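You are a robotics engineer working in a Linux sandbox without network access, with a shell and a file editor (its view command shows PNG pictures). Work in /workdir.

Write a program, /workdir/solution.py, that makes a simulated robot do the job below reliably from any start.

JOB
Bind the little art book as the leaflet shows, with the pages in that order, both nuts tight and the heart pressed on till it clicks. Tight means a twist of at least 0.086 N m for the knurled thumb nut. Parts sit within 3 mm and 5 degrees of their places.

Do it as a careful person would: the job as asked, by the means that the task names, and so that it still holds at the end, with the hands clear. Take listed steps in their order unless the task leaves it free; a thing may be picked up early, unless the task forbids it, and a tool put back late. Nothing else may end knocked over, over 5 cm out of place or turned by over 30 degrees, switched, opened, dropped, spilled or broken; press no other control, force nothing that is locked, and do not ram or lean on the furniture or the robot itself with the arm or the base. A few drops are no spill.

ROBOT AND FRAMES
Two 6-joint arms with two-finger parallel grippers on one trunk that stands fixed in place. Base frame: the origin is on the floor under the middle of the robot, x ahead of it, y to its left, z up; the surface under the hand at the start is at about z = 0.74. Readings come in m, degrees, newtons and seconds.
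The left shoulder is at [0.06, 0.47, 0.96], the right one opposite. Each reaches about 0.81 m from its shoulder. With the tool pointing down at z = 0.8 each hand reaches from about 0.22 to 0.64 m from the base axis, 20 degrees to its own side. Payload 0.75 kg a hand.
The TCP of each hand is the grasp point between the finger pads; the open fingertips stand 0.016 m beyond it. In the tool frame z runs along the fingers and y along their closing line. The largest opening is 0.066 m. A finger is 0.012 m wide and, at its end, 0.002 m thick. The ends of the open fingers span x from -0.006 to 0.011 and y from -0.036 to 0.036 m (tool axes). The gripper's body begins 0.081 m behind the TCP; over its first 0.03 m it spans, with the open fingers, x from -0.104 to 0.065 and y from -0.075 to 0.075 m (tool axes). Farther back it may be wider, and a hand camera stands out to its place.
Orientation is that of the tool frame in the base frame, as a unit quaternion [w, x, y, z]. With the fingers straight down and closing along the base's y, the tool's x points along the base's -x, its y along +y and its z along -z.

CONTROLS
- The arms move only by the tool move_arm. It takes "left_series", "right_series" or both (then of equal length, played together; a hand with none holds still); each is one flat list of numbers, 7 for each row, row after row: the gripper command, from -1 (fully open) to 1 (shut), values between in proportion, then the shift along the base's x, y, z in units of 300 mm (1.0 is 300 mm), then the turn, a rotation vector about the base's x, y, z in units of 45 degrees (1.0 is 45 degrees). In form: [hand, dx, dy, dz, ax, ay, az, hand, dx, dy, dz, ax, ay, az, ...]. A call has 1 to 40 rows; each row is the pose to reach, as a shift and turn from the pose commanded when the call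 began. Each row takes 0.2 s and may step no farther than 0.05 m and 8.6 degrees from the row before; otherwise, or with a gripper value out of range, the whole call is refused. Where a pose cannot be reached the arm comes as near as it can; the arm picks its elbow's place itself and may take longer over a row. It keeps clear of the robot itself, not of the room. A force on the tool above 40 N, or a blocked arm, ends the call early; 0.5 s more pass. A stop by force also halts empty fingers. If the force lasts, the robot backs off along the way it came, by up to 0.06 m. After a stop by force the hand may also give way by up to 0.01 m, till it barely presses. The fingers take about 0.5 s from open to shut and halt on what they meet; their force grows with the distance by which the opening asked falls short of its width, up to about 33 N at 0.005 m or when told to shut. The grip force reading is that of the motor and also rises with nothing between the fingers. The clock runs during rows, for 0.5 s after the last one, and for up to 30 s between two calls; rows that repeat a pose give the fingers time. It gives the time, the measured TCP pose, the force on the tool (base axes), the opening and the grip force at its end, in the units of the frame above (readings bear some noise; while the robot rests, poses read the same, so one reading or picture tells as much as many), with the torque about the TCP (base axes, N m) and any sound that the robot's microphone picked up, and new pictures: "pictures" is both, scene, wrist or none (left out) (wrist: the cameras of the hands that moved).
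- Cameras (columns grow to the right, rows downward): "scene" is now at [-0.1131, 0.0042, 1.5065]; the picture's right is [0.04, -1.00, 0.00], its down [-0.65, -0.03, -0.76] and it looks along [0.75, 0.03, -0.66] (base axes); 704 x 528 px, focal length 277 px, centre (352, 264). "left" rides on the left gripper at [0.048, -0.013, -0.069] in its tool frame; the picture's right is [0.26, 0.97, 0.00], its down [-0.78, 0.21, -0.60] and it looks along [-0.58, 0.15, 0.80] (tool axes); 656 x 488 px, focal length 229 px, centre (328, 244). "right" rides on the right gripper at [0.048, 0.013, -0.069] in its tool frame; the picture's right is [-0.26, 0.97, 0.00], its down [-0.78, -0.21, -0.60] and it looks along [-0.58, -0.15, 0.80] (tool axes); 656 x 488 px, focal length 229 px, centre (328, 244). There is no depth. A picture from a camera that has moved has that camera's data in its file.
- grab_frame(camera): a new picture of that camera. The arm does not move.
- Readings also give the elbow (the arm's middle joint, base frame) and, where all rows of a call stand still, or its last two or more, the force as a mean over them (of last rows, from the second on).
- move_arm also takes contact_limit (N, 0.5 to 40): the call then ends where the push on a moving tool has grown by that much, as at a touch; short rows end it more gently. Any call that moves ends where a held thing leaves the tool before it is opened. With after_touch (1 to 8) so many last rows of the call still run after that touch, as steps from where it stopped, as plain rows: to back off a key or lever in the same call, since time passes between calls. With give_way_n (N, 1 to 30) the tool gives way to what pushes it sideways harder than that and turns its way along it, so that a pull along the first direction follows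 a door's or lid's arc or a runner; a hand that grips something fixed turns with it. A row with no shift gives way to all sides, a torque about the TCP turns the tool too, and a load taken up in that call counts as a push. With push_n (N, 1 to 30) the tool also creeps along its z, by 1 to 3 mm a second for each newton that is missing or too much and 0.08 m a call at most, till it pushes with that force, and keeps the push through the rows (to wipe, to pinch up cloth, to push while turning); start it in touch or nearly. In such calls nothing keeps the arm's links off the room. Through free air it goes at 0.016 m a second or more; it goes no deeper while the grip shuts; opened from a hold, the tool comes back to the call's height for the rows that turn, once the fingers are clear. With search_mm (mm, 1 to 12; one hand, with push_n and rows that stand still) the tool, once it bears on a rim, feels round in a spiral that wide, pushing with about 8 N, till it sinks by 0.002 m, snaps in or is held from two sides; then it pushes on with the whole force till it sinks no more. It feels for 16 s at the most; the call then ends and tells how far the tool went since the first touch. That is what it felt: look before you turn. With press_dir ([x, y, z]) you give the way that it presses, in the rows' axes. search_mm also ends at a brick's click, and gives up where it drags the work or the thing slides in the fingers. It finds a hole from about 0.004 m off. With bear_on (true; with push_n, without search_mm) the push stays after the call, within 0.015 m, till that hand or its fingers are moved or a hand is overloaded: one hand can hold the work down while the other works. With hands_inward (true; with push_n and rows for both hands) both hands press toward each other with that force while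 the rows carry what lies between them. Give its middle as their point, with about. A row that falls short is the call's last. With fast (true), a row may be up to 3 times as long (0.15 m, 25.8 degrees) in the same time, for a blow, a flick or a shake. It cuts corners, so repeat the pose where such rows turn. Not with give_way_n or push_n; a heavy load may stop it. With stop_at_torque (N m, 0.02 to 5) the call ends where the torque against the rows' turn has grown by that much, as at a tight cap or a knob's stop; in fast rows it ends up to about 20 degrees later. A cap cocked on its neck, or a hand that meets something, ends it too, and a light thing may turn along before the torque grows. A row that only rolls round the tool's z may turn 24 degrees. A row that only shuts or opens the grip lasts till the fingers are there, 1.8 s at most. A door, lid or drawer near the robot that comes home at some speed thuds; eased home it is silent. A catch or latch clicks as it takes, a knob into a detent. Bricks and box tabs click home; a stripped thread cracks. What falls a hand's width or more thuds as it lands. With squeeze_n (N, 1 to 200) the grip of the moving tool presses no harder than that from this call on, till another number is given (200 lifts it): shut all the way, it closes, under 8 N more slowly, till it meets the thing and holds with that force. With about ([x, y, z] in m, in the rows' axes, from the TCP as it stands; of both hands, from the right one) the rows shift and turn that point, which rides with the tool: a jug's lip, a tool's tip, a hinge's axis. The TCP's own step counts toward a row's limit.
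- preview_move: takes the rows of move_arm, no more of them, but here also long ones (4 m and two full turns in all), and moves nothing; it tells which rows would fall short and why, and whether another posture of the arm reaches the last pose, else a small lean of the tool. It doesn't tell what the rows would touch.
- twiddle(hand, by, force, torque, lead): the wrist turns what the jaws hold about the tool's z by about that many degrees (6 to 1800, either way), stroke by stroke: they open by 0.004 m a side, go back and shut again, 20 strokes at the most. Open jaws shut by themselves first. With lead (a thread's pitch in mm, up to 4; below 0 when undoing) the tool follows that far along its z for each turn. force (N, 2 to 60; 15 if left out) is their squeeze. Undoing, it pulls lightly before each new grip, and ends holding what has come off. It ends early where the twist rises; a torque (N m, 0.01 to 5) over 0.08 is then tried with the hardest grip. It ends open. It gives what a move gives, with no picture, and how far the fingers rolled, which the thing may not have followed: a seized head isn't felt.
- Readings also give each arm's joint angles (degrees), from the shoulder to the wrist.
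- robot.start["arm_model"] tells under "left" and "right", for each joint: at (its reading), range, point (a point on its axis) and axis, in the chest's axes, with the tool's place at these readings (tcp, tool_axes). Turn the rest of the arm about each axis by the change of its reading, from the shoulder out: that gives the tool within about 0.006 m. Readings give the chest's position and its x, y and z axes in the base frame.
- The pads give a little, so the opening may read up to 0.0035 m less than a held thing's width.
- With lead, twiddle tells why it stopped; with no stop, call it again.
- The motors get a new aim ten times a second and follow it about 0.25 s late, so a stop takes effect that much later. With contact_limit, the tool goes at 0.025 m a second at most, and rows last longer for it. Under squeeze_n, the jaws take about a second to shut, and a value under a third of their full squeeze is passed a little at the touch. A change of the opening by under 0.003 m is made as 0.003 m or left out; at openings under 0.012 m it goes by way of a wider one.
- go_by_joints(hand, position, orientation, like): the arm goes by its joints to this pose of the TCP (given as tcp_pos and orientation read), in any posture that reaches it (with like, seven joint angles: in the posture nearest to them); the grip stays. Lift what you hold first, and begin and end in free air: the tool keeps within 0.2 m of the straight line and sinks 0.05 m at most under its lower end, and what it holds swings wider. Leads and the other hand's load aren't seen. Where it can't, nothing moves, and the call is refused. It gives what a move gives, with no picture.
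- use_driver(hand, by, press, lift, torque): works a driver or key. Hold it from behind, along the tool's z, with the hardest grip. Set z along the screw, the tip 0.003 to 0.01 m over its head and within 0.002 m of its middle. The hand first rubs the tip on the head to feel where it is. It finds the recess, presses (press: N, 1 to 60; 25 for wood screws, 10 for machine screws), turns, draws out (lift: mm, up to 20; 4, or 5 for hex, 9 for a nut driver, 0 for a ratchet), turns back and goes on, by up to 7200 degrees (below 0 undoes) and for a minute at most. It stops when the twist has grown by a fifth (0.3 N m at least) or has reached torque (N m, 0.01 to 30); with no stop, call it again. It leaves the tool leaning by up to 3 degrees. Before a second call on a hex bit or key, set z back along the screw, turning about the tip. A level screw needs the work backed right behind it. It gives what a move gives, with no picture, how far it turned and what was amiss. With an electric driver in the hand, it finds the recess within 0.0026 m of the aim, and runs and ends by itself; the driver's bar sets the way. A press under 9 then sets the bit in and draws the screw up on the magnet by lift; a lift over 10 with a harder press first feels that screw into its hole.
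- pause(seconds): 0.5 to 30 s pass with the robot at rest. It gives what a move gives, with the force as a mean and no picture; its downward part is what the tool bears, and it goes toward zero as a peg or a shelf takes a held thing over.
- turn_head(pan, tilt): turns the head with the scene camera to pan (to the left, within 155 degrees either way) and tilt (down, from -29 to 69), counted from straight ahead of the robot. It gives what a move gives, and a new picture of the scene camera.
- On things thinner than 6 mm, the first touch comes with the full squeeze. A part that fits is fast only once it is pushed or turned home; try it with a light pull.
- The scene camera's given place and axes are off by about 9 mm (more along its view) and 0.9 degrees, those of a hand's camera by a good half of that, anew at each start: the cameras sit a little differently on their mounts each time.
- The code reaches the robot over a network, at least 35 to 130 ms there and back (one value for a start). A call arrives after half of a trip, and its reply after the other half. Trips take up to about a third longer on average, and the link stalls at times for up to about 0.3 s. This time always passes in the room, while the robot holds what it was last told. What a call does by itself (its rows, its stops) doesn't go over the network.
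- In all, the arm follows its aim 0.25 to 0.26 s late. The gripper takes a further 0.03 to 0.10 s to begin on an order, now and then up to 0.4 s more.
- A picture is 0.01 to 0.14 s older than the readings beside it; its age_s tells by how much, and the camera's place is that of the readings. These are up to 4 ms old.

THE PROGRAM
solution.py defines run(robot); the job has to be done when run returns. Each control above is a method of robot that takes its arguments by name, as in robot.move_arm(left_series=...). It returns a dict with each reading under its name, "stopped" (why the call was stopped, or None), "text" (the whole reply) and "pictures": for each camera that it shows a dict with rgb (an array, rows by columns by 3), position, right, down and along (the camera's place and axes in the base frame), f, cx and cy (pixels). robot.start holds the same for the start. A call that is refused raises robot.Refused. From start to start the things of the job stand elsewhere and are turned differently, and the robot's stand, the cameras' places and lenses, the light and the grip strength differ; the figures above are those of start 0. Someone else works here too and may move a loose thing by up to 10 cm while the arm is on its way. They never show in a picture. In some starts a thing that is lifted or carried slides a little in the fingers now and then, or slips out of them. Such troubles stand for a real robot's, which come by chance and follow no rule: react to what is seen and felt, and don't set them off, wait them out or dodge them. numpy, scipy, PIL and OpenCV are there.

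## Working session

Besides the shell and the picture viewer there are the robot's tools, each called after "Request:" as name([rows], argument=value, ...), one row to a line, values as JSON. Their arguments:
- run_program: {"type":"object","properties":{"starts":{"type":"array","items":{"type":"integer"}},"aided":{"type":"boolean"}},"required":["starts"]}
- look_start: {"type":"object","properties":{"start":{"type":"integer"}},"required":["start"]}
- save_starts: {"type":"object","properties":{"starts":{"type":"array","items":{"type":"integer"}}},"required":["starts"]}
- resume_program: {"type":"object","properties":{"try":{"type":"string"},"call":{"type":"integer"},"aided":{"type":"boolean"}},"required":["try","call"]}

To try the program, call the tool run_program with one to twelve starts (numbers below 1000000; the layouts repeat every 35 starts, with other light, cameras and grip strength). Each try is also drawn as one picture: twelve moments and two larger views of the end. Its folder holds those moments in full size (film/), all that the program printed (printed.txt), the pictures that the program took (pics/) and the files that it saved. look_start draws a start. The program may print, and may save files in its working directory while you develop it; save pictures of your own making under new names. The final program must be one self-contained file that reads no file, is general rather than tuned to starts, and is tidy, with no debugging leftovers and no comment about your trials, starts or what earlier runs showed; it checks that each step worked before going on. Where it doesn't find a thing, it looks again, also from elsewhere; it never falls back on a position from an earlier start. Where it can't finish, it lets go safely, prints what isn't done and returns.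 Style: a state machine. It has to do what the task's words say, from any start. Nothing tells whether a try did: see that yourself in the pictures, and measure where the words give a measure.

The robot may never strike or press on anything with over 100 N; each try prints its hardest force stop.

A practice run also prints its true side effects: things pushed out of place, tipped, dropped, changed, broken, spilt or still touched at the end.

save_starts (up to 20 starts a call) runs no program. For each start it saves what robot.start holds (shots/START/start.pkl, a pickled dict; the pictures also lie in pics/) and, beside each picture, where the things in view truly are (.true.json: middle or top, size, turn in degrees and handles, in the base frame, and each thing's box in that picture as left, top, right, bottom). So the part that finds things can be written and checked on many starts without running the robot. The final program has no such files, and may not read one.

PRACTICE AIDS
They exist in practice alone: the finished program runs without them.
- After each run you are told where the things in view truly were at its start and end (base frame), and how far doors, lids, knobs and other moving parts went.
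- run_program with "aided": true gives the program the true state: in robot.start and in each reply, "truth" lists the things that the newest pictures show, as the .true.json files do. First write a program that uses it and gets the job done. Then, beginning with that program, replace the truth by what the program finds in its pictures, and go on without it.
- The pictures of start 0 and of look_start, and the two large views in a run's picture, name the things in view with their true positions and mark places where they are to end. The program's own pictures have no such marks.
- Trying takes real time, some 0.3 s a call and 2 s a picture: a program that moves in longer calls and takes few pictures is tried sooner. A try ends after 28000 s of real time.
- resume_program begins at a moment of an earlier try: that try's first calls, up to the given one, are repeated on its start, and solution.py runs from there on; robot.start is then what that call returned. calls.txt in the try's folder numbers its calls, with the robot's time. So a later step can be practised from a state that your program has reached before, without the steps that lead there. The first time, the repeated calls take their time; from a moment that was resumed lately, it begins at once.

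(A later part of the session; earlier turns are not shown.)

```bash
cd /workdir && wc -l src/*.py dev/*.py && cat src/a_core.py
```

```text
   399 src/a_core.py
   127 src/b_parts.py
   310 src/c_vision.py
    46 src/d_room.py
   217 src/e_work.py
   151 src/f_plan.py
   321 src/g_job.py
    22 dev/band.py
  1583 dev/book.py
     2 dev/build.py
    31 dev/cal1.py
    27 dev/cal2.py
    16 dev/cal3.py
    23 dev/cal4.py
    33 dev/cols.py
    16 dev/cols2.py
    39 dev/drive.py
    25 dev/fing.py
    14 dev/fing2.py
    44 dev/fing3.py
    48 dev/fitm.py
    36 dev/fitm2.py
    46 dev/harness.py
    19 dev/jlog.py
     9 dev/k1.py
    45 dev/kin.py
    38 dev/lib0.py
    22 dev/m1.py
    10 dev/m10.py
    15 dev/m11.py
    11 dev/m2.py
    29 dev/m3.py
    30 dev/m4.py
    21 dev/m5.py
     9 dev/m6.py
    13 dev/m7.py
    11 dev/m8.py
    21 dev/m9.py
    34 dev/meas1.py
    16 dev/mont.py
    14 dev/n1.py
    18 dev/n2.py
    11 dev/n3.py
    16 dev/n4.py
    15 dev/n5.py
    18 dev/n6.py
    14 dev/ortho0.py
    46 dev/p1.py
    19 dev/reach.py
    12 dev/stand.py
    62 dev/trk.py
    36 dev/trk2.py
     9 dev/v1.py
    29 dev/vis0.py
  4248 total
"""Bind the art book: stack pages, spacers and front cover on the posts, screw on the nuts, press on the heart."""

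import functools
import itertools
from dataclasses import dataclass
from enum import Enum, auto

import cv2
import numpy as np
from scipy.ndimage import gaussian_filter1d, map_coordinates
from scipy.optimize import least_squares
from scipy.spatial.transform import Rotation

np.set_printoptions(linewidth=200, suppress=True)  #DEV
MM = 0.001
DEG = np.pi / 180


def log(*a):  #DEV
    with open("notes.txt", "a") as f:  #DEV
        print(*[np.round(x, 2) if isinstance(x, (np.ndarray, float, np.floating)) else x for x in a], file=f)  #DEV


class Setback(Exception):
    """A step has not worked; the state machine decides how to go on."""


# ---------------------------------------------------------------------------------------------
# Poses, as 4 x 4 matrices
# ---------------------------------------------------------------------------------------------

def shift(x=0.0, y=0.0, z=0.0):
    pose = np.eye(4)
    pose[:3, 3] = x, y, z
    return pose


def turn(axis, angle):
    i, j = {"x": (1, 2), "y": (2, 0), "z": (0, 1)}[axis]
    pose = np.eye(4)
    pose[i, i] = pose[j, j] = np.cos(angle)
    pose[j, i], pose[i, j] = np.sin(angle), -np.sin(angle)
    return pose


def rigid(position, rotation):
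    pose = shift(*position)
    pose[:3, :3] = rotation
    return pose


def nudge(step):
    """The pose for a shift (step[:3]) and a rotation vector (step[3:])."""
    return rigid(step[:3], cv2.Rodrigues(np.array(step[3:], float))[0])


def inverse(pose):
    return rigid(-pose[:3, 3] @ pose[:3, :3], pose[:3, :3].T)


def apply(pose, points):
    return np.asarray(points) @ pose[:3, :3].T + pose[:3, 3]


def gap(start, end):
    """Shift and rotation vector from one pose to another, in the axes that both are given in."""
    rotation = Rotation.from_matrix(end[:3, :3] @ start[:3, :3].T)
    return np.r_[end[:3, 3] - start[:3, 3], rotation.as_rotvec()]


def moved(pose, step):
    """The pose after a step as gap gives it."""
    return rigid(pose[:3, 3] + step[:3], nudge(step)[:3, :3] @ pose[:3, :3])


def level(x, y, z, yaw):
    return shift(x, y, z) @ turn("z", yaw)


def yaw_of(pose):
    return np.arctan2(pose[1, 0], pose[0, 0])


def wrap(angle):
    return (angle + np.pi) % (2 * np.pi) - np.pi


def distance(a, b):
    """Distance of two poses as seen from above."""
    return np.hypot(*(a[:2, 3] - b[:2, 3]))


def pointing(yaw, lean=0.0):
    """A tool that points down. At yaw 0 its camera is on the robot's side; a lean about the
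    closing line takes the wrist toward the camera's side."""
    return turn("z", yaw) @ turn("y", np.pi - lean)


# ---------------------------------------------------------------------------------------------
# The arms
# ---------------------------------------------------------------------------------------------

UPPER_ARM = np.array([0.06, 0.0, 0.3])
FOREARM, HAND = 0.3, 0.1998
WRIST_REACH = 0.595
FULL_OPENING, ROLL_RANGE = 0.066, 158 * DEG
FINGERTIP, PAD_WIDTH = np.array([3.4, 0.0, 16.3]) * MM, 13 * MM
LINK_MASSES = 0.8, 0.7, 0.9
# A joint trails its aim by sag + sense * friction; both grow with the joint's load (deg, deg / N m).
SAG = np.array([[0, -0.146, 0.457, 0.016, 0, 0], [0, -0.139, -0.3, -0.67, -0.24, 0]]) * DEG
COMPLIANCE = np.array([1.2, 0.22, 0.27, 1.0, 0.35, 7.0]) * DEG
FRICTION = np.array([[0.18, 0.104, 0.2, 0.05, 0.05, 0.3], [0, 0.081, 0.053, 0.34, 0.39, 0]]) * DEG


def pose_read(reply, side):
    w, x, y, z = reply[side + "_orientation"]
    return rigid(reply[side + "_tcp_pos"], Rotation.from_quat([x, y, z, w]).as_matrix())


def camera_given(picture):
    axes = np.array([picture["right"], picture["down"], picture["along"]]).T
    return rigid(picture["position"], Rotation.from_matrix(axes).as_matrix())


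class Arm:
    """One arm: its kinematics, the flaws of its readings, and moves that make up for friction."""

    # The flaws are what the readings do not show: joint zeros, the shoulder's pose, the camera's mount.
    spread = np.r_[[3 * DEG] * 6, [6 * MM] * 3, [0.5 * DEG] * 3, [5 * MM] * 3, [0.5 * DEG] * 3]

    def __init__(self, robot, side):
        self.robot, self.side = robot, side
        self.sign = 1 if side == "left" else -1
        model = robot.start["arm_model"][side]
        self.shoulder = np.round(np.add(robot.start["chest position"], model["point"][1]), 3)
        self.limits = np.delete(model["range"], 2, axis=0).T * DEG
        self.mount = rigid(
            np.array([47.8, -12.7 * self.sign, -69.4]) * MM,
            Rotation.from_matrix([[0.2559 * self.sign, -0.7756, -0.5772],
                                  [0.9667, 0.2053 * self.sign, 0.1528 * self.sign],
                                  [0.0, -0.5969, 0.8022]]).as_matrix())
        self.flaws = np.zeros(18)
        self.grip = -1.0
        self.extra_lag = {1: np.zeros(6), -1: np.zeros(6)}
        self.note(robot.start)
        self.lose_aim()

    # Kinematics

    def chain(self, q):
        """The frames of the six joints for the ideal arm; the last one is the tool's."""
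        base = shift(*self.shoulder) @ turn("z", -self.sign * q[0])
        upper = base @ turn("y", q[1])
        elbow = upper @ shift(*UPPER_ARM) @ turn("y", q[2])
        fore = elbow @ shift(z=FOREARM) @ turn("z", -self.sign * q[3])
        wrist = fore @ turn("y", q[4])
        return base, upper, elbow, fore, wrist, wrist @ shift(z=HAND) @ turn("z", -self.sign * q[5])

    def ideal_joints(self, tool):
        wrist = tool[:3, 3] - HAND * tool[:3, 2] - self.shoulder
        span, upper = np.linalg.norm(wrist), np.linalg.norm(UPPER_ARM)
        kink = np.arctan2(UPPER_ARM[0], UPPER_ARM[2])
        bend = np.arccos(np.clip((span**2 - upper**2 - FOREARM**2) / (2 * upper * FOREARM), -1, 1))
        pan = np.arctan2(wrist[1], wrist[0])
        lift = (np.arccos(wrist[2] / span) - kink
                - np.arctan2(FOREARM * np.sin(bend), upper + FOREARM * np.cos(bend)))
        rest = (turn("z", pan) @ turn("y", lift + bend + kink))[:3, :3].T @ tool[:3, :3]
        return np.array([-self.sign * pan, lift, bend + kink,
                         -self.sign * np.arctan2(rest[1, 2], rest[0, 2]),
                         np.arccos(np.clip(rest[2, 2], -1, 1)),
                         -self.sign * np.arctan2(rest[2, 1], -rest[2, 0])])

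    def footing(self, flaws):
        return shift(*self.shoulder) @ nudge(flaws[6:12]) @ shift(*-self.shoulder)

    def tool_at(self, q, flaws=None):
        """Where the tool truly is when the joints read q."""
        flaws = self.flaws if flaws is None else flaws
        return self.footing(flaws) @ self.chain(q + flaws[:6])[-1]

    def camera_in_tool(self):
        return moved(self.mount, self.flaws[12:])

    def camera_at(self, q, flaws):
        return self.tool_at(q, flaws) @ moved(self.mount, flaws[12:])

    def joints_for(self, tool):
        """The joint readings that truly put the tool there."""
        return self.ideal_joints(inverse(self.footing(self.flaws)) @ tool) - self.flaws[:6]

    def spare(self, tool):
        """How much reach is left at that pose; negative where the arm cannot get there."""
        q = self.joints_for(tool)
        if np.any(q < self.limits[0] + 4 * DEG) or np.any(q > self.limits[1] - 4 * DEG) or q[4] < 20 * DEG:
            return -1.0
        wrist = apply(inverse(self.footing(self.flaws)) @ tool, [0, 0, -HAND])
        return min(WRIST_REACH - np.linalg.norm(wrist - self.shoulder),
                   WRIST_REACH - np.linalg.norm(self.chain(q)[3][:3, 3] - self.shoulder) + 6 * MM)

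    def outward(self, tool):
        """The level direction from the shoulder to the wrist."""
        way = (apply(tool, [0, 0, -HAND]) - self.shoulder) * [1, 1, 0]
        return way / np.linalg.norm(way)

    def drawn_in(self, tool):
        """That pose, moved toward the shoulder if it lies a little out of reach."""
        return shift(*self.outward(tool) * 1.3 * np.clip(self.spare(tool), -0.1, 0)) @ tool

    @property
    def tool(self):
        return self.tool_at(self.joints)

    def lag(self, q, sense, push=0.0):
        """How far each joint's aim has to lie beyond q while the joint runs in that sense, and
        while the tool pushes straight down."""
        frames = self.chain(q)
        origins = np.array([frame[:3, 3] for frame in frames])
        axes = np.array([f[:3, 1] if k in (1, 2, 4) else -self.sign * f[:3, 2] for k, f in enumerate(frames)])
        pushing = np.zeros(6)
        if push:
            true = self.chain(q + self.flaws[:6])
            pushing = np.array([(f[:3, 1] if k in (1, 2, 4) else -self.sign * f[:3, 2]) @ np.cross(true[-1][:3, 3] - f[:3, 3], [0, 0, -push])
                                for k, f in enumerate(true)])
        centres = (origins[1] + origins[2]) / 2, (origins[2] + origins[3]) / 2, apply(frames[4], [0, 0, 0.08])
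        load = np.zeros(6)
        for mass, centre, joints in zip(LINK_MASSES, centres, (2, 3, 5)):
            torque = np.cross(centre - origins, [0, 0, -9.81 * mass])
            load[:joints] += (axes * torque).sum(1)[:joints]
        extra = ((1 + sense) * self.extra_lag[1] + (1 - sense) * self.extra_lag[-1]) / 2
        return SAG[0] + SAG[1] * load + sense * (FRICTION[0] + FRICTION[1] * abs(load)) + extra + COMPLIANCE * pushing

    # Moves

    def note(self, reply):
        """Take in a reply. Joint angles and tool pose are both rounded, so they are fitted together."""
        self.reply = reply
        q = np.delete(reply[self.side + "_joint angles"], 2) * DEG
        here, rounding = self.chain(q)[-1], np.array([0.1 * MM] * 3 + [0.115 * DEG] * 3)
        slopes = np.array([gap(here, self.chain(q + 1e-4 * unit)[-1]) / 1e-4 / rounding for unit in np.eye(6)]).T
        miss = gap(here, pose_read(reply, self.side)) / rounding
        self.joints = q + np.linalg.solve(slopes.T @ slopes + np.eye(6) / (0.1 * DEG) ** 2, slopes.T @ miss)
        self.opening = reply[self.side + "_grip_width"]
        self.force = np.array(reply[self.side + "_force"])
        return reply

    def lose_aim(self):
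        """Rows count from the motors' last aim. After a stop it can only be estimated."""
        self.sense, self.preload, self.aim_known = np.zeros(6), 0.0, False
        self.aim = self.chain(self.joints + self.lag(self.joints, self.sense))[-1]

    def take_aim(self):
        """Give the arm an absolute aim at its present place, so that later rows have a known origin."""
        self.lose_aim()
        self.aim_known = True
        x, y, z, w = Rotation.from_matrix(self.aim[:3, :3]).as_quat().tolist()
        self.note(self.robot.go_by_joints(hand=self.side, position=self.aim[:3, 3].tolist(), orientation=[w, x, y, z]))

    def play(self, aims, **options):
        """Play aims (poses of the ideal arm) as rows. Returns why they were stopped, if they were."""
        for first in range(0, len(aims), 40):
            rows = []
            for aim in aims[first:first + 40]:
                step = gap(self.aim, aim) / ([0.3] * 3 + [45 * DEG] * 3)
                rows += [float(self.grip), *np.round(step, 7).tolist()]
            self.note(self.robot.move_arm(**{self.side + "_series": rows}, **options))
            self.aim = aim
            stopped = self.reply["stopped"] or "out of reach" in self.reply["text"] and "out of reach"
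            if stopped:
                log("   STOPPED", stopped, [line for line in self.reply["text"].split("\n") if "reach" in line])  #DEV
                self.lose_aim()
                return stopped
        return None

    def line(self, start, end, shares):
        """Poses on the straight way between two others; the tool turns as the joints take it."""
        first, last = self.joints_for(start), self.joints_for(end)
        return [rigid(start[:3, 3] + share * (end - start)[:3, 3], self.tool_at(first + share * (last - first))[:3, :3])
                for share in shares]

    def glide(self, *goals, speed=0.12, **options):
        """Take the tool along straight lines through true poses; good to a millimetre or two."""
        aims, here, self.preload = [self.aim], self.tool, 0.0
        q = start = last = self.joints
        for goal in goals:
            way, change = (goal - here)[:3, 3], self.joints_for(goal) - self.joints_for(here)
            rows = int(max(np.linalg.norm(way) / (0.2 * speed), abs(change).max() / (6 * DEG))) + 2
            for pose in self.line(here, goal, (1 - np.cos(np.linspace(0, np.pi, rows + 1)[1:])) / 2):
                q = self.joints_for(pose)
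                running = abs(q - last) > 0.05 * DEG
                self.sense, last = np.where(running, np.sign(q - last), self.sense), np.where(running, q, last)
                origin = aims[-1]
                step = gap(origin, self.chain(q + self.lag(q, self.sense))[-1])
                pieces = int(max(np.linalg.norm(step[:3]) / 0.045, np.linalg.norm(step[3:]) / (8 * DEG))) + 1
                aims += [moved(origin, step * (k + 1) / pieces) for k in range(pieces)]
            here = goal
        stopped = self.play(aims[1:], **options)
        if not stopped:
            miss = np.clip(q - self.joints, -0.4 * DEG, 0.4 * DEG) * (abs(q - start) > 0.5 * DEG)
            for sense, extra in self.extra_lag.items():
                extra += 0.15 * miss * (self.sense == sense)
        return stopped

    def creep(self, step, rows=1, **options):
        """Shift the aim without turning it. The motors follow that far more finely than a turn,
        provided that the joints already run in that sense."""
        ideal = self.chain(self.joints)[-1]
        probes = [self.ideal_joints(shift(*unit * MM) @ ideal) for unit in np.eye(3)]
        slopes = np.array([self.tool_at(q)[:3, 3] - self.tool[:3, 3] for q in probes]).T / MM
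        step, before = np.linalg.solve(slopes, step), self.joints
        stopped = self.play([shift(*step * (k + 1) / rows) @ self.aim for k in range(rows)], **options)
        self.sense = np.where(abs(self.joints - before) > 0.15 * DEG, np.sign(self.joints - before), self.sense)
        return stopped

    def approach(self, tool):
        """Axes (outward, sideways, up) for coming down to a pose, and how steep the way has to be
        for the shoulder and the forearm's roll to run as they will in a descent after it."""
        outward = self.outward(tool)
        axes = np.array([outward, np.cross([0, 0, 1], outward), [0, 0, 1]])
        out, side, up = (self.joints_for(shift(*axis * MM) @ tool) - self.joints_for(tool) for axis in axes)
        axes[1] *= 1 if side[3] * up[3] > 0 else -1
        return axes, np.clip(-1.3 * out[1] / up[1], 1.5, 6)

    def home_in(self, goal, held, tolerance, tries=3):
        """Bring the frame `held` (given in the tool) onto goal. It comes down from one side, so that
        no joint has to reverse on the way or in a descent after it. Returns the sideways miss."""
        tool = goal @ inverse(held)
        axes, steepness = self.approach(tool)
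        slant = np.array([1.0, 0.8, steepness]) * MM
        for left in reversed(range(tries)):
            self.glide(*(shift(*(lead * slant + [0, 0, rise * MM]) @ axes) @ tool for lead, rise in ((6.5, 11), (3, 7))),
                       speed=0.06)
            if left and abs(gap(self.tool @ held, goal)[5]) > tolerance / (50 * MM):
                continue
            for lead, rise in (1.5, 4.5), (0.7, 2.5), (0.35, 1), (0.25, -0.25 * steepness), (0.25, -0.25 * steepness):
                miss = axes @ gap(self.tool @ held, goal)[:3]
                step = np.minimum(miss + lead * slant + [0, 0, rise * MM], 0)
                step[0] = max(step[0], step[2] / steepness)
                log("      home", lead, miss * 1000)  #DEV
                if step[2] < -0.6 * MM and self.creep(step @ axes):
                    raise Setback("the hand met something on its way down")
            miss = np.hypot(*gap(self.tool @ held, goal)[:2])
            log("    homed", self.side, round(steepness, 1), axes @ gap(self.tool @ held, goal)[:3] * 1000, gap(self.tool @ held, goal)[3:] / DEG)  #DEV
            if miss < tolerance:
                break
        return miss

    def sink(self, depth, stride=5 * MM):
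        """Go straight down by depth, or till something bears the hand. Returns what is left of the way."""
        goal = self.tool[2, 3] - depth
        while (left := self.tool[2, 3] - goal) > 0.5 * MM and self.preload < 3 * MM:
            step = min(left, stride)
            stopped = self.creep(np.array([0, 0, -step]))
            self.preload = max(0.0, self.preload + step - left + self.tool[2, 3] - goal)
            if stopped:
                break
        return self.tool[2, 3] - goal

    def ease(self):
        """Take back a push, so that the hand stays where it is when it lets go."""
        if self.preload > 1.5 * MM:
            self.creep(np.array([0, 0, self.preload]))
        self.preload = 0.0

    def wiggle(self, angle):
        """Roll the wrist to and fro, all else staying as it is."""
        height = self.tool[2, 3]
        self.play([self.aim @ turn("z", share * angle) for share in (1, 1, 0, -1, -1, 0, 1, 1, 0, -1, -1, 0)])
        self.preload = min(2 * MM, max(0.0, self.preload + self.tool[2, 3] - height))

    def bear_down(self, force, depth=0.0):
        """Push straight down with about that force on what the tool rests on, or will within depth."""
        q = self.joints_for(shift(z=-depth) @ self.tool)
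        step = gap(self.aim, self.chain(q + self.lag(q, np.zeros(6), force))[-1])
        rows = int(np.linalg.norm(step[:3]) / (3 * MM)) + 1
        self.sense, self.preload = np.zeros(6), 0.0
        return self.play([moved(self.aim, step * (k + 1) / rows) for k in range(rows)])

    @property
    def twist(self):
        """The torque against screwing in, with the wrist's own friction."""
        return -np.dot(self.reply[self.side + "_ft_torque"], pose_read(self.reply, self.side)[:3, 2])

    def wound_back(self, tool):
        """That pose with the wrist rolled back as far as it goes, ready to screw something in."""
        return tool @ turn("z", self.sign * self.joints_for(tool)[5] - ROLL_RANGE)

    def roll(self, angle, step, **options):
        """Roll the wrist by an angle, or to the end of its range. Returns why it was stopped, if it was."""
        angle = min(angle, ROLL_RANGE + self.sign * self.joints[5])
        rolls = np.linspace(0, angle, int(angle / step) + 2)[1:]
        return self.play([self.aim @ turn("z", roll) for roll in rolls], **options)

    def set_opening(self, opening, **options):
        self.grip = float(np.clip(1 - 2 * opening / FULL_OPENING, -1, 1))
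        self.play([self.aim] * 2, **options)

    def squeeze(self, force):
        self.grip = 1.0
        self.play([self.aim] * 2, squeeze_n=force)
```

```bash
cd /workdir && cat src/b_parts.py src/e_work.py
```

```text
# ---------------------------------------------------------------------------------------------
# The parts
# ---------------------------------------------------------------------------------------------

MAT_TOP, RAIL_TOP = 0.746, 0.753
POSTS = np.array([[-36.0, 0.0, 0.0], [36.0, 0.0, 0.0]]) * MM
PAGE_ORDER = "blue", "purple", "pink", "orange", "yellow", "green", "red"

# Colours as multiples of the mat's grey, and how much their brightness varies.
PALETTE = {
    "blue": (0.78, 1.27, 1.92, 0.3), "purple": (1.04, 0.62, 1.36, 0.3), "pink": (2.22, 1.13, 1.59, 0.3),
    "orange": (2.01, 1.11, 0.48, 0.3), "yellow": (2.2, 1.89, 0.61, 0.25), "green": (0.74, 1.3, 0.68, 0.3),
    "red": (1.74, 0.53, 0.48, 0.3), "white": (2.15, 2.08, 1.93, 0.25), "dark": (0.55, 0.55, 0.56, 0.2),
    "crimson": (1.8, 0.4, 0.78, 0.3), "maroon": (0.65, 0.1, 0.24, 0.35),
    "brass": (1.3, 0.97, 0.29, 0.3), "dull brass": (0.48, 0.34, 0.07, 0.4), "bright brass": (2.4, 2.2, 1.2, 0.12),
    "dark brass": (0.2, 0.13, 0.04, 0.3),
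    "mat": (1.0, 1.0, 1.0, 0.2), "wood": (1.62, 1.33, 0.93, 0.25), "black": (0.2, 0.2, 0.2, 0.3),
}
BRASS = "brass", "dull brass", "bright brass"


def circle(x, radius, corners):
    angles = np.linspace(0, 2 * np.pi, corners, endpoint=False)
    return np.c_[x + radius * np.cos(angles), radius * np.sin(angles)]


class Shape:
    """A flat part, from the outlines of its top face in mm; its frame lies in that face.
    A board is seen by its top face, a chunky part by its whole silhouette."""

    def __init__(self, rim, thickness, holes=(), symmetry=1, chunky=False):
        self.thickness, self.symmetry, self.chunky = thickness * MM, symmetry, chunky
        self.outlines = [np.array(rim) * MM] + [hole[::-1] * MM for hole in holes]
        self.middle = np.r_[(self.outlines[0].min(0) + self.outlines[0].max(0)) / 2, 0]
        self.size = np.ptp(self.outlines[0], axis=0)
        points, tangents = [], []
        for outline in self.outlines:
            for start, side in zip(outline, np.roll(outline, -1, axis=0) - outline):
                count = int(np.linalg.norm(side) / (4.5 * MM)) + 1
                points += [np.r_[start + side * (k + 0.5) / count, 0] for k in range(count)]
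                tangents += [np.r_[side / np.linalg.norm(side), 0]] * count
        self.points, self.tangents = np.array(points), np.array(tangents)

    def contour(self, eye):
        """Points of the outline as seen from eye, their tangents, and the depth of the side face below them."""
        if not self.chunky:
            return self.points, self.tangents, self.thickness
        facing = (np.cross(self.tangents, [0, 0, 1]) * (eye - self.points)).sum(1) > 0
        return self.points - np.outer(facing, [0, 0, self.thickness]), self.tangents, 0.0


class Pins:
    """Upright round pins, with their tips in the plane of the frame."""

    def __init__(self, tips, radius, length):
        self.tips, self.radius, self.length = tips, radius, length

    def contour(self, eye):
        points, tangents = [], []
        for tip in self.tips:
            bearing = np.arctan2(*(tip - eye)[1::-1])
            for angle in np.linspace(-90, 90, 9) * DEG:
                rim = shift(*tip) @ turn("z", bearing + angle) @ shift(self.radius, 0, -0.4 * MM)
                points, tangents = points + [rim[:3, 3]], tangents + [rim[:3, 1]]
                for depth in np.linspace(0, self.length, 5)[1:] if abs(angle) > 89 * DEG else ():
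                    points, tangents = points + [rim[:3, 3] - [0, 0, depth]], tangents + [[0, 0, -np.sign(angle)]]
        return np.array(points), np.array(tangents), 0.0


def rectangle(width):
    """A board's rim. Its origin is between the two holes, with x along the spine and y toward it."""
    return [[-55, 9 - width], [55, 9 - width], [55, 9], [-55, 9]]


def heart_outline():
    t = -np.radians(np.r_[15:165:10, 180, 205:355:10])
    return np.c_[16 * np.sin(t) ** 3, 13 * np.cos(t) - 5 * np.cos(2 * t) - 2 * np.cos(3 * t) - np.cos(4 * t)] * 30 / 32


HOLES = circle(-36, 3.25, 8), circle(36, 3.25, 8)
PAGE = Shape(rectangle(58), 2.5, HOLES)
SPACER = Shape(rectangle(18), 4.0, HOLES, symmetry=2)
FRONT_COVER = Shape(rectangle(58), 4.0)
BACK_COVER = Shape(rectangle(58), 6.0, chunky=True)
NUT = Shape(circle(0, 10.4, 32), 11.0, symmetry=12, chunky=True)
HEART = Shape(heart_outline(), 10.5, chunky=True)
POST_HEIGHT = 55 * MM
STUD = np.array([0.0, -28.0, 4.0]) * MM


def lattice(xs, ys, zs):
    return np.array(list(itertools.product(xs, ys, zs)), float) * MM


ORNAMENTS = [lattice((20 * side, 50 * side), (-45, -15), [3]) for side in (-1, 1)]

# What tells a part from its likes and from itself turned round: points of it, their colours, and
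# how well these have to match.
MARKS = {
    PAGE: (lattice((-37, -35, 35, 37), (-1, 1), [0]), ("dark",), 0.15),
    SPACER: (lattice((-37, -35, 35, 37), (-1, 1), [0]), ("dark",), 0.05),
    FRONT_COVER: (lattice([*range(-48, -16, 3), *range(17, 49, 3)], (-31, -29, -27), [0]), ("white", "wood", "mat"), 0.3),
    BACK_COVER: (lattice((-36, 36), [0], range(15, 55, 2)), BRASS, 0.2),
    NUT: (lattice((-8, -4, 4, 8), (-6, 6), (-2, -8)), BRASS, 0.2),
    HEART: (lattice((-8, -4, 4, 8), (-2, 2, 6), [0]), ("crimson", "maroon", "pink"), 0.3),
}


@dataclass(eq=False)
class Part:
    name: str
    shape: Shape
    colours: tuple
    pose: np.ndarray = None

    @property
    def middle(self):
        return apply(self.pose, self.shape.middle)

    def corners(self):
        """The corners of the body in its own frame."""
        return np.array([[x, y, z] for x, y in self.shape.outlines[0] for z in (0, -self.shape.thickness)])

    def underside(self):
        """Points all over the part's bottom face, in its own frame."""
        rim = self.shape.points - self.shape.middle
        return np.concatenate([rim, rim / 2]) + self.shape.middle - [0, 0, self.shape.thickness]
# ---------------------------------------------------------------------------------------------
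# Looking about
# ---------------------------------------------------------------------------------------------

# Hand poses for the first pictures: yaw, lean and the camera's height over the table.
SURVEY_LOOKS = ((90, -25, 0.15), (60, -10, 0.2), (0, -15, 0.16), (-50, 15, 0.2), (-90, 20, 0.17), (0, 15, 0.19),
                (100, 0, 0.17))


class Workshop:
    """What the robot knows of the table, and how it moves and looks about there."""

    def __init__(self, robot):
        self.robot, self.head = robot, Head()
        self.arms = [Arm(robot, side) for side in ("left", "right")]
        self.pages = [Part(colour + " page", PAGE, (colour,)) for colour in PAGE_ORDER]
        self.spacers = [Part("spacer", SPACER, ("white",)) for _ in self.pages]
        self.front = Part("front cover", FRONT_COVER, ("dark",))
        self.back = Part("back cover", BACK_COVER, ("dark",))
        self.nuts = [Part("nut", NUT, (*BRASS, "dark brass", "yellow", "white")) for _ in POSTS]
        self.heart = Part("heart", HEART, ("crimson", "maroon", "pink"))
        self.loose = [*self.pages, *self.spacers, self.front, *self.nuts, self.heart]
        self.bound = [self.back]
        self.load, self.active = {}, None
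        self.furniture = Relief()
        self.furniture.add([[0, -1, 0], [STAND_FRONT, -1, 0], [STAND_FRONT, 1, 0], [0, 1, 0]], 0, STAND_TOP)

    # Room

    @property
    def tips(self):
        """The frame between the tips of the posts."""
        return self.back.pose @ shift(z=POST_HEIGHT)

    def relief(self, without=()):
        relief = Relief(self.furniture)
        carried = [part for part, _ in self.load.values()]
        for part in self.loose + self.bound:
            if part.pose is not None and part not in carried and part not in without:
                for corners in part.corners(), *(ORNAMENTS if part.shape is PAGE else ()):
                    relief.add(apply(part.pose, corners), 1.5 * MM)
        if self.back.pose is not None and self.back not in carried and self.back not in without:
            for tip in apply(self.tips, POSTS):
                relief.add([tip], 7 * MM)
        return relief

    def in_the_way(self, part, pose, site):
        """Whether a small part at that pose would be under the book or too near it for the fingers."""
        local = apply(inverse(site) @ pose, part.corners()) - BACK_COVER.middle
        return part is not self.back and bool((abs(local[:, :2]) < BACK_COVER.size / 2 + 16 * MM).all(1).any())

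    def room(self, arm, tool, relief):
        """The gap under the hand and its load at a pose; negative also where the arm cannot go."""
        opening = max(arm.opening, FULL_OPENING * (1 - arm.grip) / 2)
        if arm.spare(tool) < -4 * MM or not keeps_off_stand(arm, tool, opening):
            return -1.0
        points = hand_points(opening)
        if arm in self.load:
            part, held = self.load[arm]
            points = np.concatenate([points, apply(held, part.underside())])
        return relief.clearance(apply(tool, points))

    def travel(self, arm, goal, margin=12 * MM):
        """Go up, across and down to a pose, no higher than the way needs."""
        if self.active not in (None, arm):
            self.park(self.active)
        self.active = arm
        if not arm.aim_known:
            arm.take_aim()
        relief, here = self.relief(), arm.tool
        first, last = (min(margin, self.room(arm, pose, relief) - 3 * MM) for pose in (here, goal))
        for rise, inward in sorted(itertools.product(np.arange(0, 0.3, 0.01), (0, 0.05, 0.1)), key=sum):
            height = min(here[2, 3], goal[2, 3]) + rise
            up, over = (arm.drawn_in(shift(-inward, 0, max(0, height - pose[2, 3])) @ pose) for pose in (here, goal))
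            legs = (up, over, margin, 30), (here, up, first, 8), (over, goal, last, 8)
            if all(self.room(arm, pose, relief) > least
                   for start, end, least, count in legs for pose in arm.line(start, end, np.linspace(0, 1, count))):
                break
        else:
            raise Setback("there is no free way for the hand")
        route = [end for start, end in ((here, up), (up, over), (over, goal)) if abs(gap(start, end)).max() > 1e-4]
        stopped = route and arm.glide(*route, speed=0.15 if arm in self.load else 0.22)
        if stopped:
            raise Setback("a move was stopped: " + stopped)

    def park(self, arm):
        self.active = arm
        self.travel(arm, shift(0.3, 0.5 * arm.sign, 1.03) @ pointing(0))
        self.active = None

    # Pictures

    def snap(self, arm):
        return View(self.robot.grab_frame(camera=arm.side)["pictures"][arm.side], arm)

    def vantage(self, arm, target, yaw, lean, height, relief):
        """A pose with the target in the clear part of the picture, drawn in till it is free and in reach."""
        tool = pointing(yaw, lean)
        sight = tool[:3, :3] @ [-0.25, 0, 1]
        tool[:3, 3] = target + sight / sight[2] * height - tool[:3, :3] @ arm.mount[:3, 3]
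        tool[0, 3] = max(tool[0, 3], 0.27)
        home = np.array([0.32, 0.3 * arm.sign, tool[2, 3] + 0.08])
        for share in np.linspace(0, 1, 30):
            pose = shift(*share * (home - tool[:3, 3])) @ tool
            if arm.spare(pose) > 3 * MM and self.room(arm, pose, relief) > 15 * MM:
                return pose
        return None

    def look_at(self, arm, target, yaw, lean, height):
        """A list with one picture of the target, or an empty one if there is no such pose."""
        pose = self.vantage(arm, target, yaw, lean, height, self.relief())
        if pose is None:
            return []
        self.travel(arm, pose)
        return [self.snap(arm)]

    def overview(self):
        for arm in self.arms:
            self.park(arm)
        return View(self.robot.turn_head(pan=8, tilt=50)["pictures"]["scene"], self.head)

    def search(self, parts, views, low, high):
        """Look for some parts in pictures of a patch of the table, and note those that are found."""
        for part in parts:
            part.pose = None
        for shape, colours in dict.fromkeys((part.shape, part.colours) for part in parts):
            wanted = [part for part in parts if (part.shape, part.colours) == (shape, colours)]
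            plan = Plan(views, low, high, MAT_TOP + (6 if shape is BACK_COVER else 10) * MM, 2 * MM)
            rows, columns = np.moveaxis(self.furniture.cells(plan.grid), -1, 0)
            taken = (self.furniture.heights[rows, columns] > 0.77) | (plan.grid[..., 0] < 0.19)
            for other in self.loose + self.bound:
                if other.pose is not None and other is not self.carried():
                    taken |= plan.within(other.shape, other.pose, 1 * MM)
            for score, guess in plan.spot(wanted[0], len(wanted) + 8, taken):
                pose = examine(views, wanted[0], guess) if score > 0.2 else None
                if pose is not None and not self.occupied(wanted[0], pose):
                    wanted.pop(0).pose = pose
                    if not wanted:
                        break

    def carried(self):
        return next((part for part, _ in self.load.values()), None)

    def occupied(self, part, pose):
        """Whether at that pose the part would run through, or lie under, one that is known."""
        points = apply(pose, part.underside() * [1, 1, 0.3])
        for other in self.loose + self.bound:
            if other is not part and other.pose is not None and other is not self.carried():
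                local = apply(inverse(other.pose), points) - other.shape.middle
                if np.mean((abs(local[:, :2]) < other.shape.size / 2).all(1) & (local[:, 2] < 1 * MM)) > 0.15:
                    return True
        return False

    def survey(self):
        """Find the pages, calibrate both arms on them, and find everything else."""
        scene = self.overview()
        self.head.grey = mat_grey([scene])
        plan = Plan([scene], (0.2, -0.45), (0.8, 0.75), RAIL_TOP + PAGE.thickness, 3 * MM)
        for page in self.pages:
            page.pose = plan.spot(page, 1, ~plan.known)[0][1]
        bare, self.furniture = self.furniture, Relief(self.furniture)
        far = max(page.middle[0] for page in self.pages) + 0.07
        self.furniture.add([[0, -1, 0], [1, -1, 0], [1, 1, 0], [0, 1, 0]], 0, 0.815)
        self.furniture.add([[far, -1, 0], [1, -1, 0], [1, 1, 0], [far, 1, 0]], 0, 1.05)
        views = []
        for arm in self.arms:
            nearest = sorted(self.pages, key=lambda page: np.linalg.norm(page.middle - arm.shoulder))
            targets = [page.middle for page in nearest[:4 if arm.sign > 0 else 3]]
            low, high = np.min([page.middle for page in self.pages], 0), np.max([page.middle for page in self.pages], 0)
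            looks = list(zip(SURVEY_LOOKS + SURVEY_LOOKS[::-1], itertools.cycle(targets)))
            y = low[1] + (0.175 if arm.sign > 0 else -0.1)
            looks += [((yaw, -15, 0.17), np.array([x, y, low[2]]))
                      for yaw, x in ((90, low[0]), (30, low[0] + 0.05), (90, high[0] - 0.03), (20, high[0] - 0.03))]
            own = [view for (yaw, lean, height), target in looks
                   for view in self.look_at(arm, target, arm.sign * yaw * DEG, lean * DEG, height)]
            arm.grey = mat_grey(own)
            views += own
        self.furniture = bare
        calibrate([scene] + views, self.pages, (60, 60, 40, 30, 20, 12, 6))
        for page in self.pages:
            page.pose = right_way_round(views, page, page.pose)
        self.enter_leaflet(scene)
        patch = low[:2] - (0.12, 0.3), high[:2] + (0.17, 0.15)
        self.search(self.spacers, views, *patch)
        boards = [part for part in self.pages + self.spacers if part.pose is not None]
        for part in boards:
            part.pose = level(*part.pose[:2, 3], RAIL_TOP + part.shape.thickness, yaw_of(part.pose))
        miss, _, _ = calibrate([scene] + views, boards, (4, 3, 2, 2))
        log("calibrated", len(views), len(miss), np.median(abs(miss)))  #DEV
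        self.search([self.back, self.front, *self.nuts, self.heart], views + [scene], *patch)
        self.enter_mat(boards)

    def enter_leaflet(self, scene):
        """The leaflet is the white thing that leans back behind the mat."""
        far, middle = max(page.middle[0] for page in self.pages), np.mean([page.middle[1] for page in self.pages])
        plan = Plan([scene], (far + 0.06, middle - 0.6), (far + 0.4, middle + 0.4), MAT_TOP - 4 * MM, 3 * MM)
        darkest, brightest = plan.colours.min(-1), plan.colours.max(-1)
        white = cv2.morphologyEx(((darkest > 1.35) & (brightest < 1.3 * darkest)).astype(np.uint8),
                                 cv2.MORPH_CLOSE, np.ones((5, 5)))
        count, labels, stats, _ = cv2.connectedComponentsWithStats(white)
        for label in range(1, count):
            if stats[label, cv2.CC_STAT_AREA] > 1000:
                for step in range(8):
                    self.furniture.add(plan.grid[labels == label] + [0.02 * step, 0, 0], 6 * MM, 0.78 + 0.036 * step)

    def enter_mat(self, boards):
        """The mat reaches at least as far as the boards on it, and these lie across pairs of rails."""
        yaw = np.angle(np.mean([np.exp(2j * (yaw_of(part.pose) + np.pi / 2)) for part in boards])) / 2 - np.pi / 2
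        corners = apply(turn("z", -yaw), np.concatenate([apply(part.pose, part.corners()) for part in boards]))
        low, high = corners.min(0), corners.max(0)
        self.mat = turn("z", yaw) @ shift(*(low + high)[:2] / 2, MAT_TOP)
        self.mat_size = (high - low)[:2] + 10 * MM
        xs = np.sort(apply(inverse(self.mat), [part.middle for part in boards])[:, 0])
        self.tracks = [group.mean() for group in np.split(xs, np.flatnonzero(np.diff(xs) > 50 * MM) + 1)]
        for x, side in itertools.product(self.tracks, (-1, 1)):
            ends = [[x + side * 24 * MM, end * self.mat_size[1] / 2, RAIL_TOP - MAT_TOP] for end in (-1, 1)]
            self.furniture.add(apply(self.mat, ends), 4.5 * MM)
```

```bash
cd /workdir && cat src/f_plan.py
```

```text
# ---------------------------------------------------------------------------------------------
# Planning
# ---------------------------------------------------------------------------------------------

@dataclass(eq=False)
class Hold:
    """A way to grip a part: the tool's pose in the part's frame, and the width between the pads.
    Only some holds are fit for the assembly itself; the others serve to set a part down elsewhere."""
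    tool: np.ndarray
    width: float
    opening: float
    cost: float
    assembles: bool = True


def pads_at(point, below, yaw, lean):
    """The tool with its pads round a point, reaching so far below it (mm, degrees)."""
    tool, lean = pointing(yaw * DEG, lean * DEG), lean * DEG
    beyond = (below * MM - PAD_WIDTH / 2 * abs(np.sin(lean))) / np.cos(lean)
    return shift(*np.multiply(point, MM) - tool[:3, :3] @ (FINGERTIP - [0, 0, beyond])) @ tool


@functools.lru_cache
def holds(shape):
    """All the holds on a shape. A slight lean away from the camera gives it the best view."""
    half, width, around = shape.thickness / 2 / MM, shape.size[1], range(0, 360, 15)
    if shape is BACK_COVER:
        return [Hold(pads_at((x, 0, 36), 12, yaw, lean), 4.5 * MM, 30 * MM, abs(lean + 5) / 20)
                for x in (-36, 36) for yaw in around for lean in range(-45, 46, 15)]
    if shape is NUT:
        upright = [Hold(shift(z=FINGERTIP[2] - 8.5 * MM) @ pointing(yaw * DEG), 22 * MM, 34 * MM, 0) for yaw in around]
        return upright + [Hold(pads_at((0, 0, -half), half - 2, yaw, lean), 22 * MM, 34 * MM, abs(lean) / 20, False)
                          for yaw in around for lean in (-40, -30, -15, 15, 30, 40)]
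    if shape is HEART:
        result = []
        for yaw in 90, -90, 45, -45, 135, -135:
            closing, outline = turn("z", yaw * DEG)[:2, 1], shape.outlines[0]
            ends = outline[[np.argmin(outline @ closing), np.argmax(outline @ closing)]]
            width, across = np.ptp(ends @ closing), abs(yaw) == 90
            result += [Hold(pads_at((*ends.mean(0) / MM, -half), half - 2.5, yaw, lean), width, width + 12 * MM,
                            abs(lean) / 20 + (not across), across and abs(lean) <= 15) for lean in range(-45, 46, 5)]
        return result
    return [Hold(pads_at((0, shape.middle[1] / MM, -half), half + reach, yaw, lean), width,
                 min(width + 10 * MM, FULL_OPENING), abs(lean + 20) / 20 + extra, lean <= 10)
            for yaw in (0, 180) for lean in range(-45, 46, 5) for reach, extra in ((2, 0), (0, 3))]


@dataclass
class Move:
    """A part is to go to a target: its place in the book, or a stop on the way there."""
    part: Part
    arm: Arm
    hold: Hold
    target: np.ndarray
    final: bool
    cost: float


def strain(arm, hold, pose, relief):
    """What it costs an arm to hold a part so at that pose; infinite where it has no reach or no room."""
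    tool = pose @ hold.tool
    spare = arm.spare(tool)
    if spare < 6 * MM or arm.spare(shift(z=45 * MM) @ tool) < 0:
        return np.inf
    if relief.clearance(apply(tool, hand_points(hold.opening))) < -1 * MM or not keeps_off_stand(arm, tool, hold.opening):
        return np.inf
    return max(0.0, 1 - spare / (50 * MM)) ** 2


class Planner:
    """Finds the arm, the hold and, if need be, the stop by which a part gets to one of its places."""

    def __init__(self, shop, part, without=()):
        self.shop, self.part, self.relief = shop, part, shop.relief(without=[part, *without])
        self.grips = [(arm, hold) for arm in shop.arms for hold in holds(part.shape)]
        self.starts = self.usable(self.grips, part.pose, shop.relief() if part.shape is BACK_COVER else self.relief)

    def usable(self, grips, pose, relief):
        """The grips that work at a pose with their costs, the best first."""
        rated = [(hold.cost + strain(arm, hold, pose, relief), arm, hold) for arm, hold in grips]
        return sorted((entry for entry in rated if entry[0] < np.inf), key=lambda entry: entry[0])

    def best(self, targets, final=True):
        """The best move to one of the targets with one of the grips that work at the start."""
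        best = None
        for cost, arm, hold in self.starts:
            if best and best.cost < cost:
                break
            for target in targets if hold.assembles or not final else ():
                roll = abs(wrap(yaw_of(target) - yaw_of(self.part.pose)))
                total = cost + strain(arm, hold, target, self.relief) + 0.1 * roll
                if total < (best.cost if best else np.inf):
                    best = Move(self.part, arm, hold, target, final, total)
        return best

    def stops(self, near):
        """Free places to lie on the rails or on the mat, those near a pose first."""
        shop, shape = self.shop, self.part.shape
        thin, half = shape in (PAGE, SPACER, FRONT_COVER), shop.mat_size / 2
        xs, ys = (np.arange(0.035 - end, end - 0.034, 0.02) for end in half)
        spots = [(x, y, RAIL_TOP - MAT_TOP, 0.0) for x in shop.tracks for y in ys if thin]
        spots += [(x, y, 0.0, 0.3) for x in xs for y in ys]
        spots.sort(key=lambda spot: spot[3] + distance(shop.mat @ shift(*spot[:3]), near))
        margins = [[x, y, 0] for x in (-15 * MM, 15 * MM) for y in (-15 * MM, 15 * MM)]
        footprint = np.concatenate([self.part.underside() + margin for margin in margins])
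        yaws = [0] if shape is NUT else (0, 180) if thin else range(0, 360, 45)
        for x, y, z, _ in spots:
            for yaw in yaws:
                pose = shop.mat @ level(x, y, z + shape.thickness, yaw * DEG) @ shift(*-shape.middle)
                if self.relief.clearance(apply(pose, footprint)) > -0.5 * MM and not shop.in_the_way(self.part, pose, shop.site):
                    yield pose

    def by_stop(self, places):
        """The first of two moves that get the part to one of its places."""
        ends = list({(arm, hold) for place in places for _, arm, hold in self.usable(self.grips, place, self.relief)
                     if hold.assembles})
        moves = []
        for stop in self.stops(places[0]) if self.starts and ends else ():
            onward = self.usable(ends, stop, self.relief)
            move = onward and self.best([stop], False)
            if move:
                move.cost += onward[0][0] + 0.02 * len(moves)
                moves.append(move)
                if len(moves) == 12:
                    break
        return min(moves, key=lambda move: move.cost, default=None)


def choose_site(shop):
    """Where to build the book: on bare mat, with its spine to the rear like the pages', where the
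    parts get most easily and a hand can stand upright over both posts."""
    small, half = [*shop.nuts, shop.heart], shop.mat_size / 2
    bare = shop.relief(without=[shop.back, *small])
    planners = [Planner(shop, part, [shop.back, *small]) for part in (*shop.pages, *shop.spacers, shop.front)]
    footprint = np.concatenate([shop.back.underside() + [x, 0, 1.5 * MM] for x in (-8 * MM, 8 * MM)])
    sites = [shop.mat @ shift(x, y, BACK_COVER.thickness) @ shift(*-BACK_COVER.middle)
             for x in np.arange(-half[0], half[0], 0.012) for y in np.arange(0.035 - half[1], half[1] - 0.035, 0.015)]

    def cost(site):
        if bare.clearance(apply(site, footprint)) < 0:
            return np.inf
        spare = max(min(arm.spare(shift(*tip) @ pointing(0)) for tip in apply(site @ shift(z=POST_HEIGHT), POSTS))
                    for arm in shop.arms)
        if spare < 25 * MM:
            return np.inf
        moves = [planner.best([site @ shift(z=7 * MM) @ turn("z", yaw)
                               for yaw in np.arange(planner.part.shape.symmetry) * np.pi]) for planner in planners]
        return (sum(min(move.cost, 3) if move else 3 for move in moves) + 4 * max(0, 1 - spare / (100 * MM))
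                + sum(2 * shop.in_the_way(part, part.pose, site) for part in small) + 2 * (site is not shop.back.pose))

    return min(sites + [shop.back.pose] * bool(abs(wrap(yaw_of(shop.back.pose) - yaw_of(shop.mat))) < 25 * DEG), key=cost)
```

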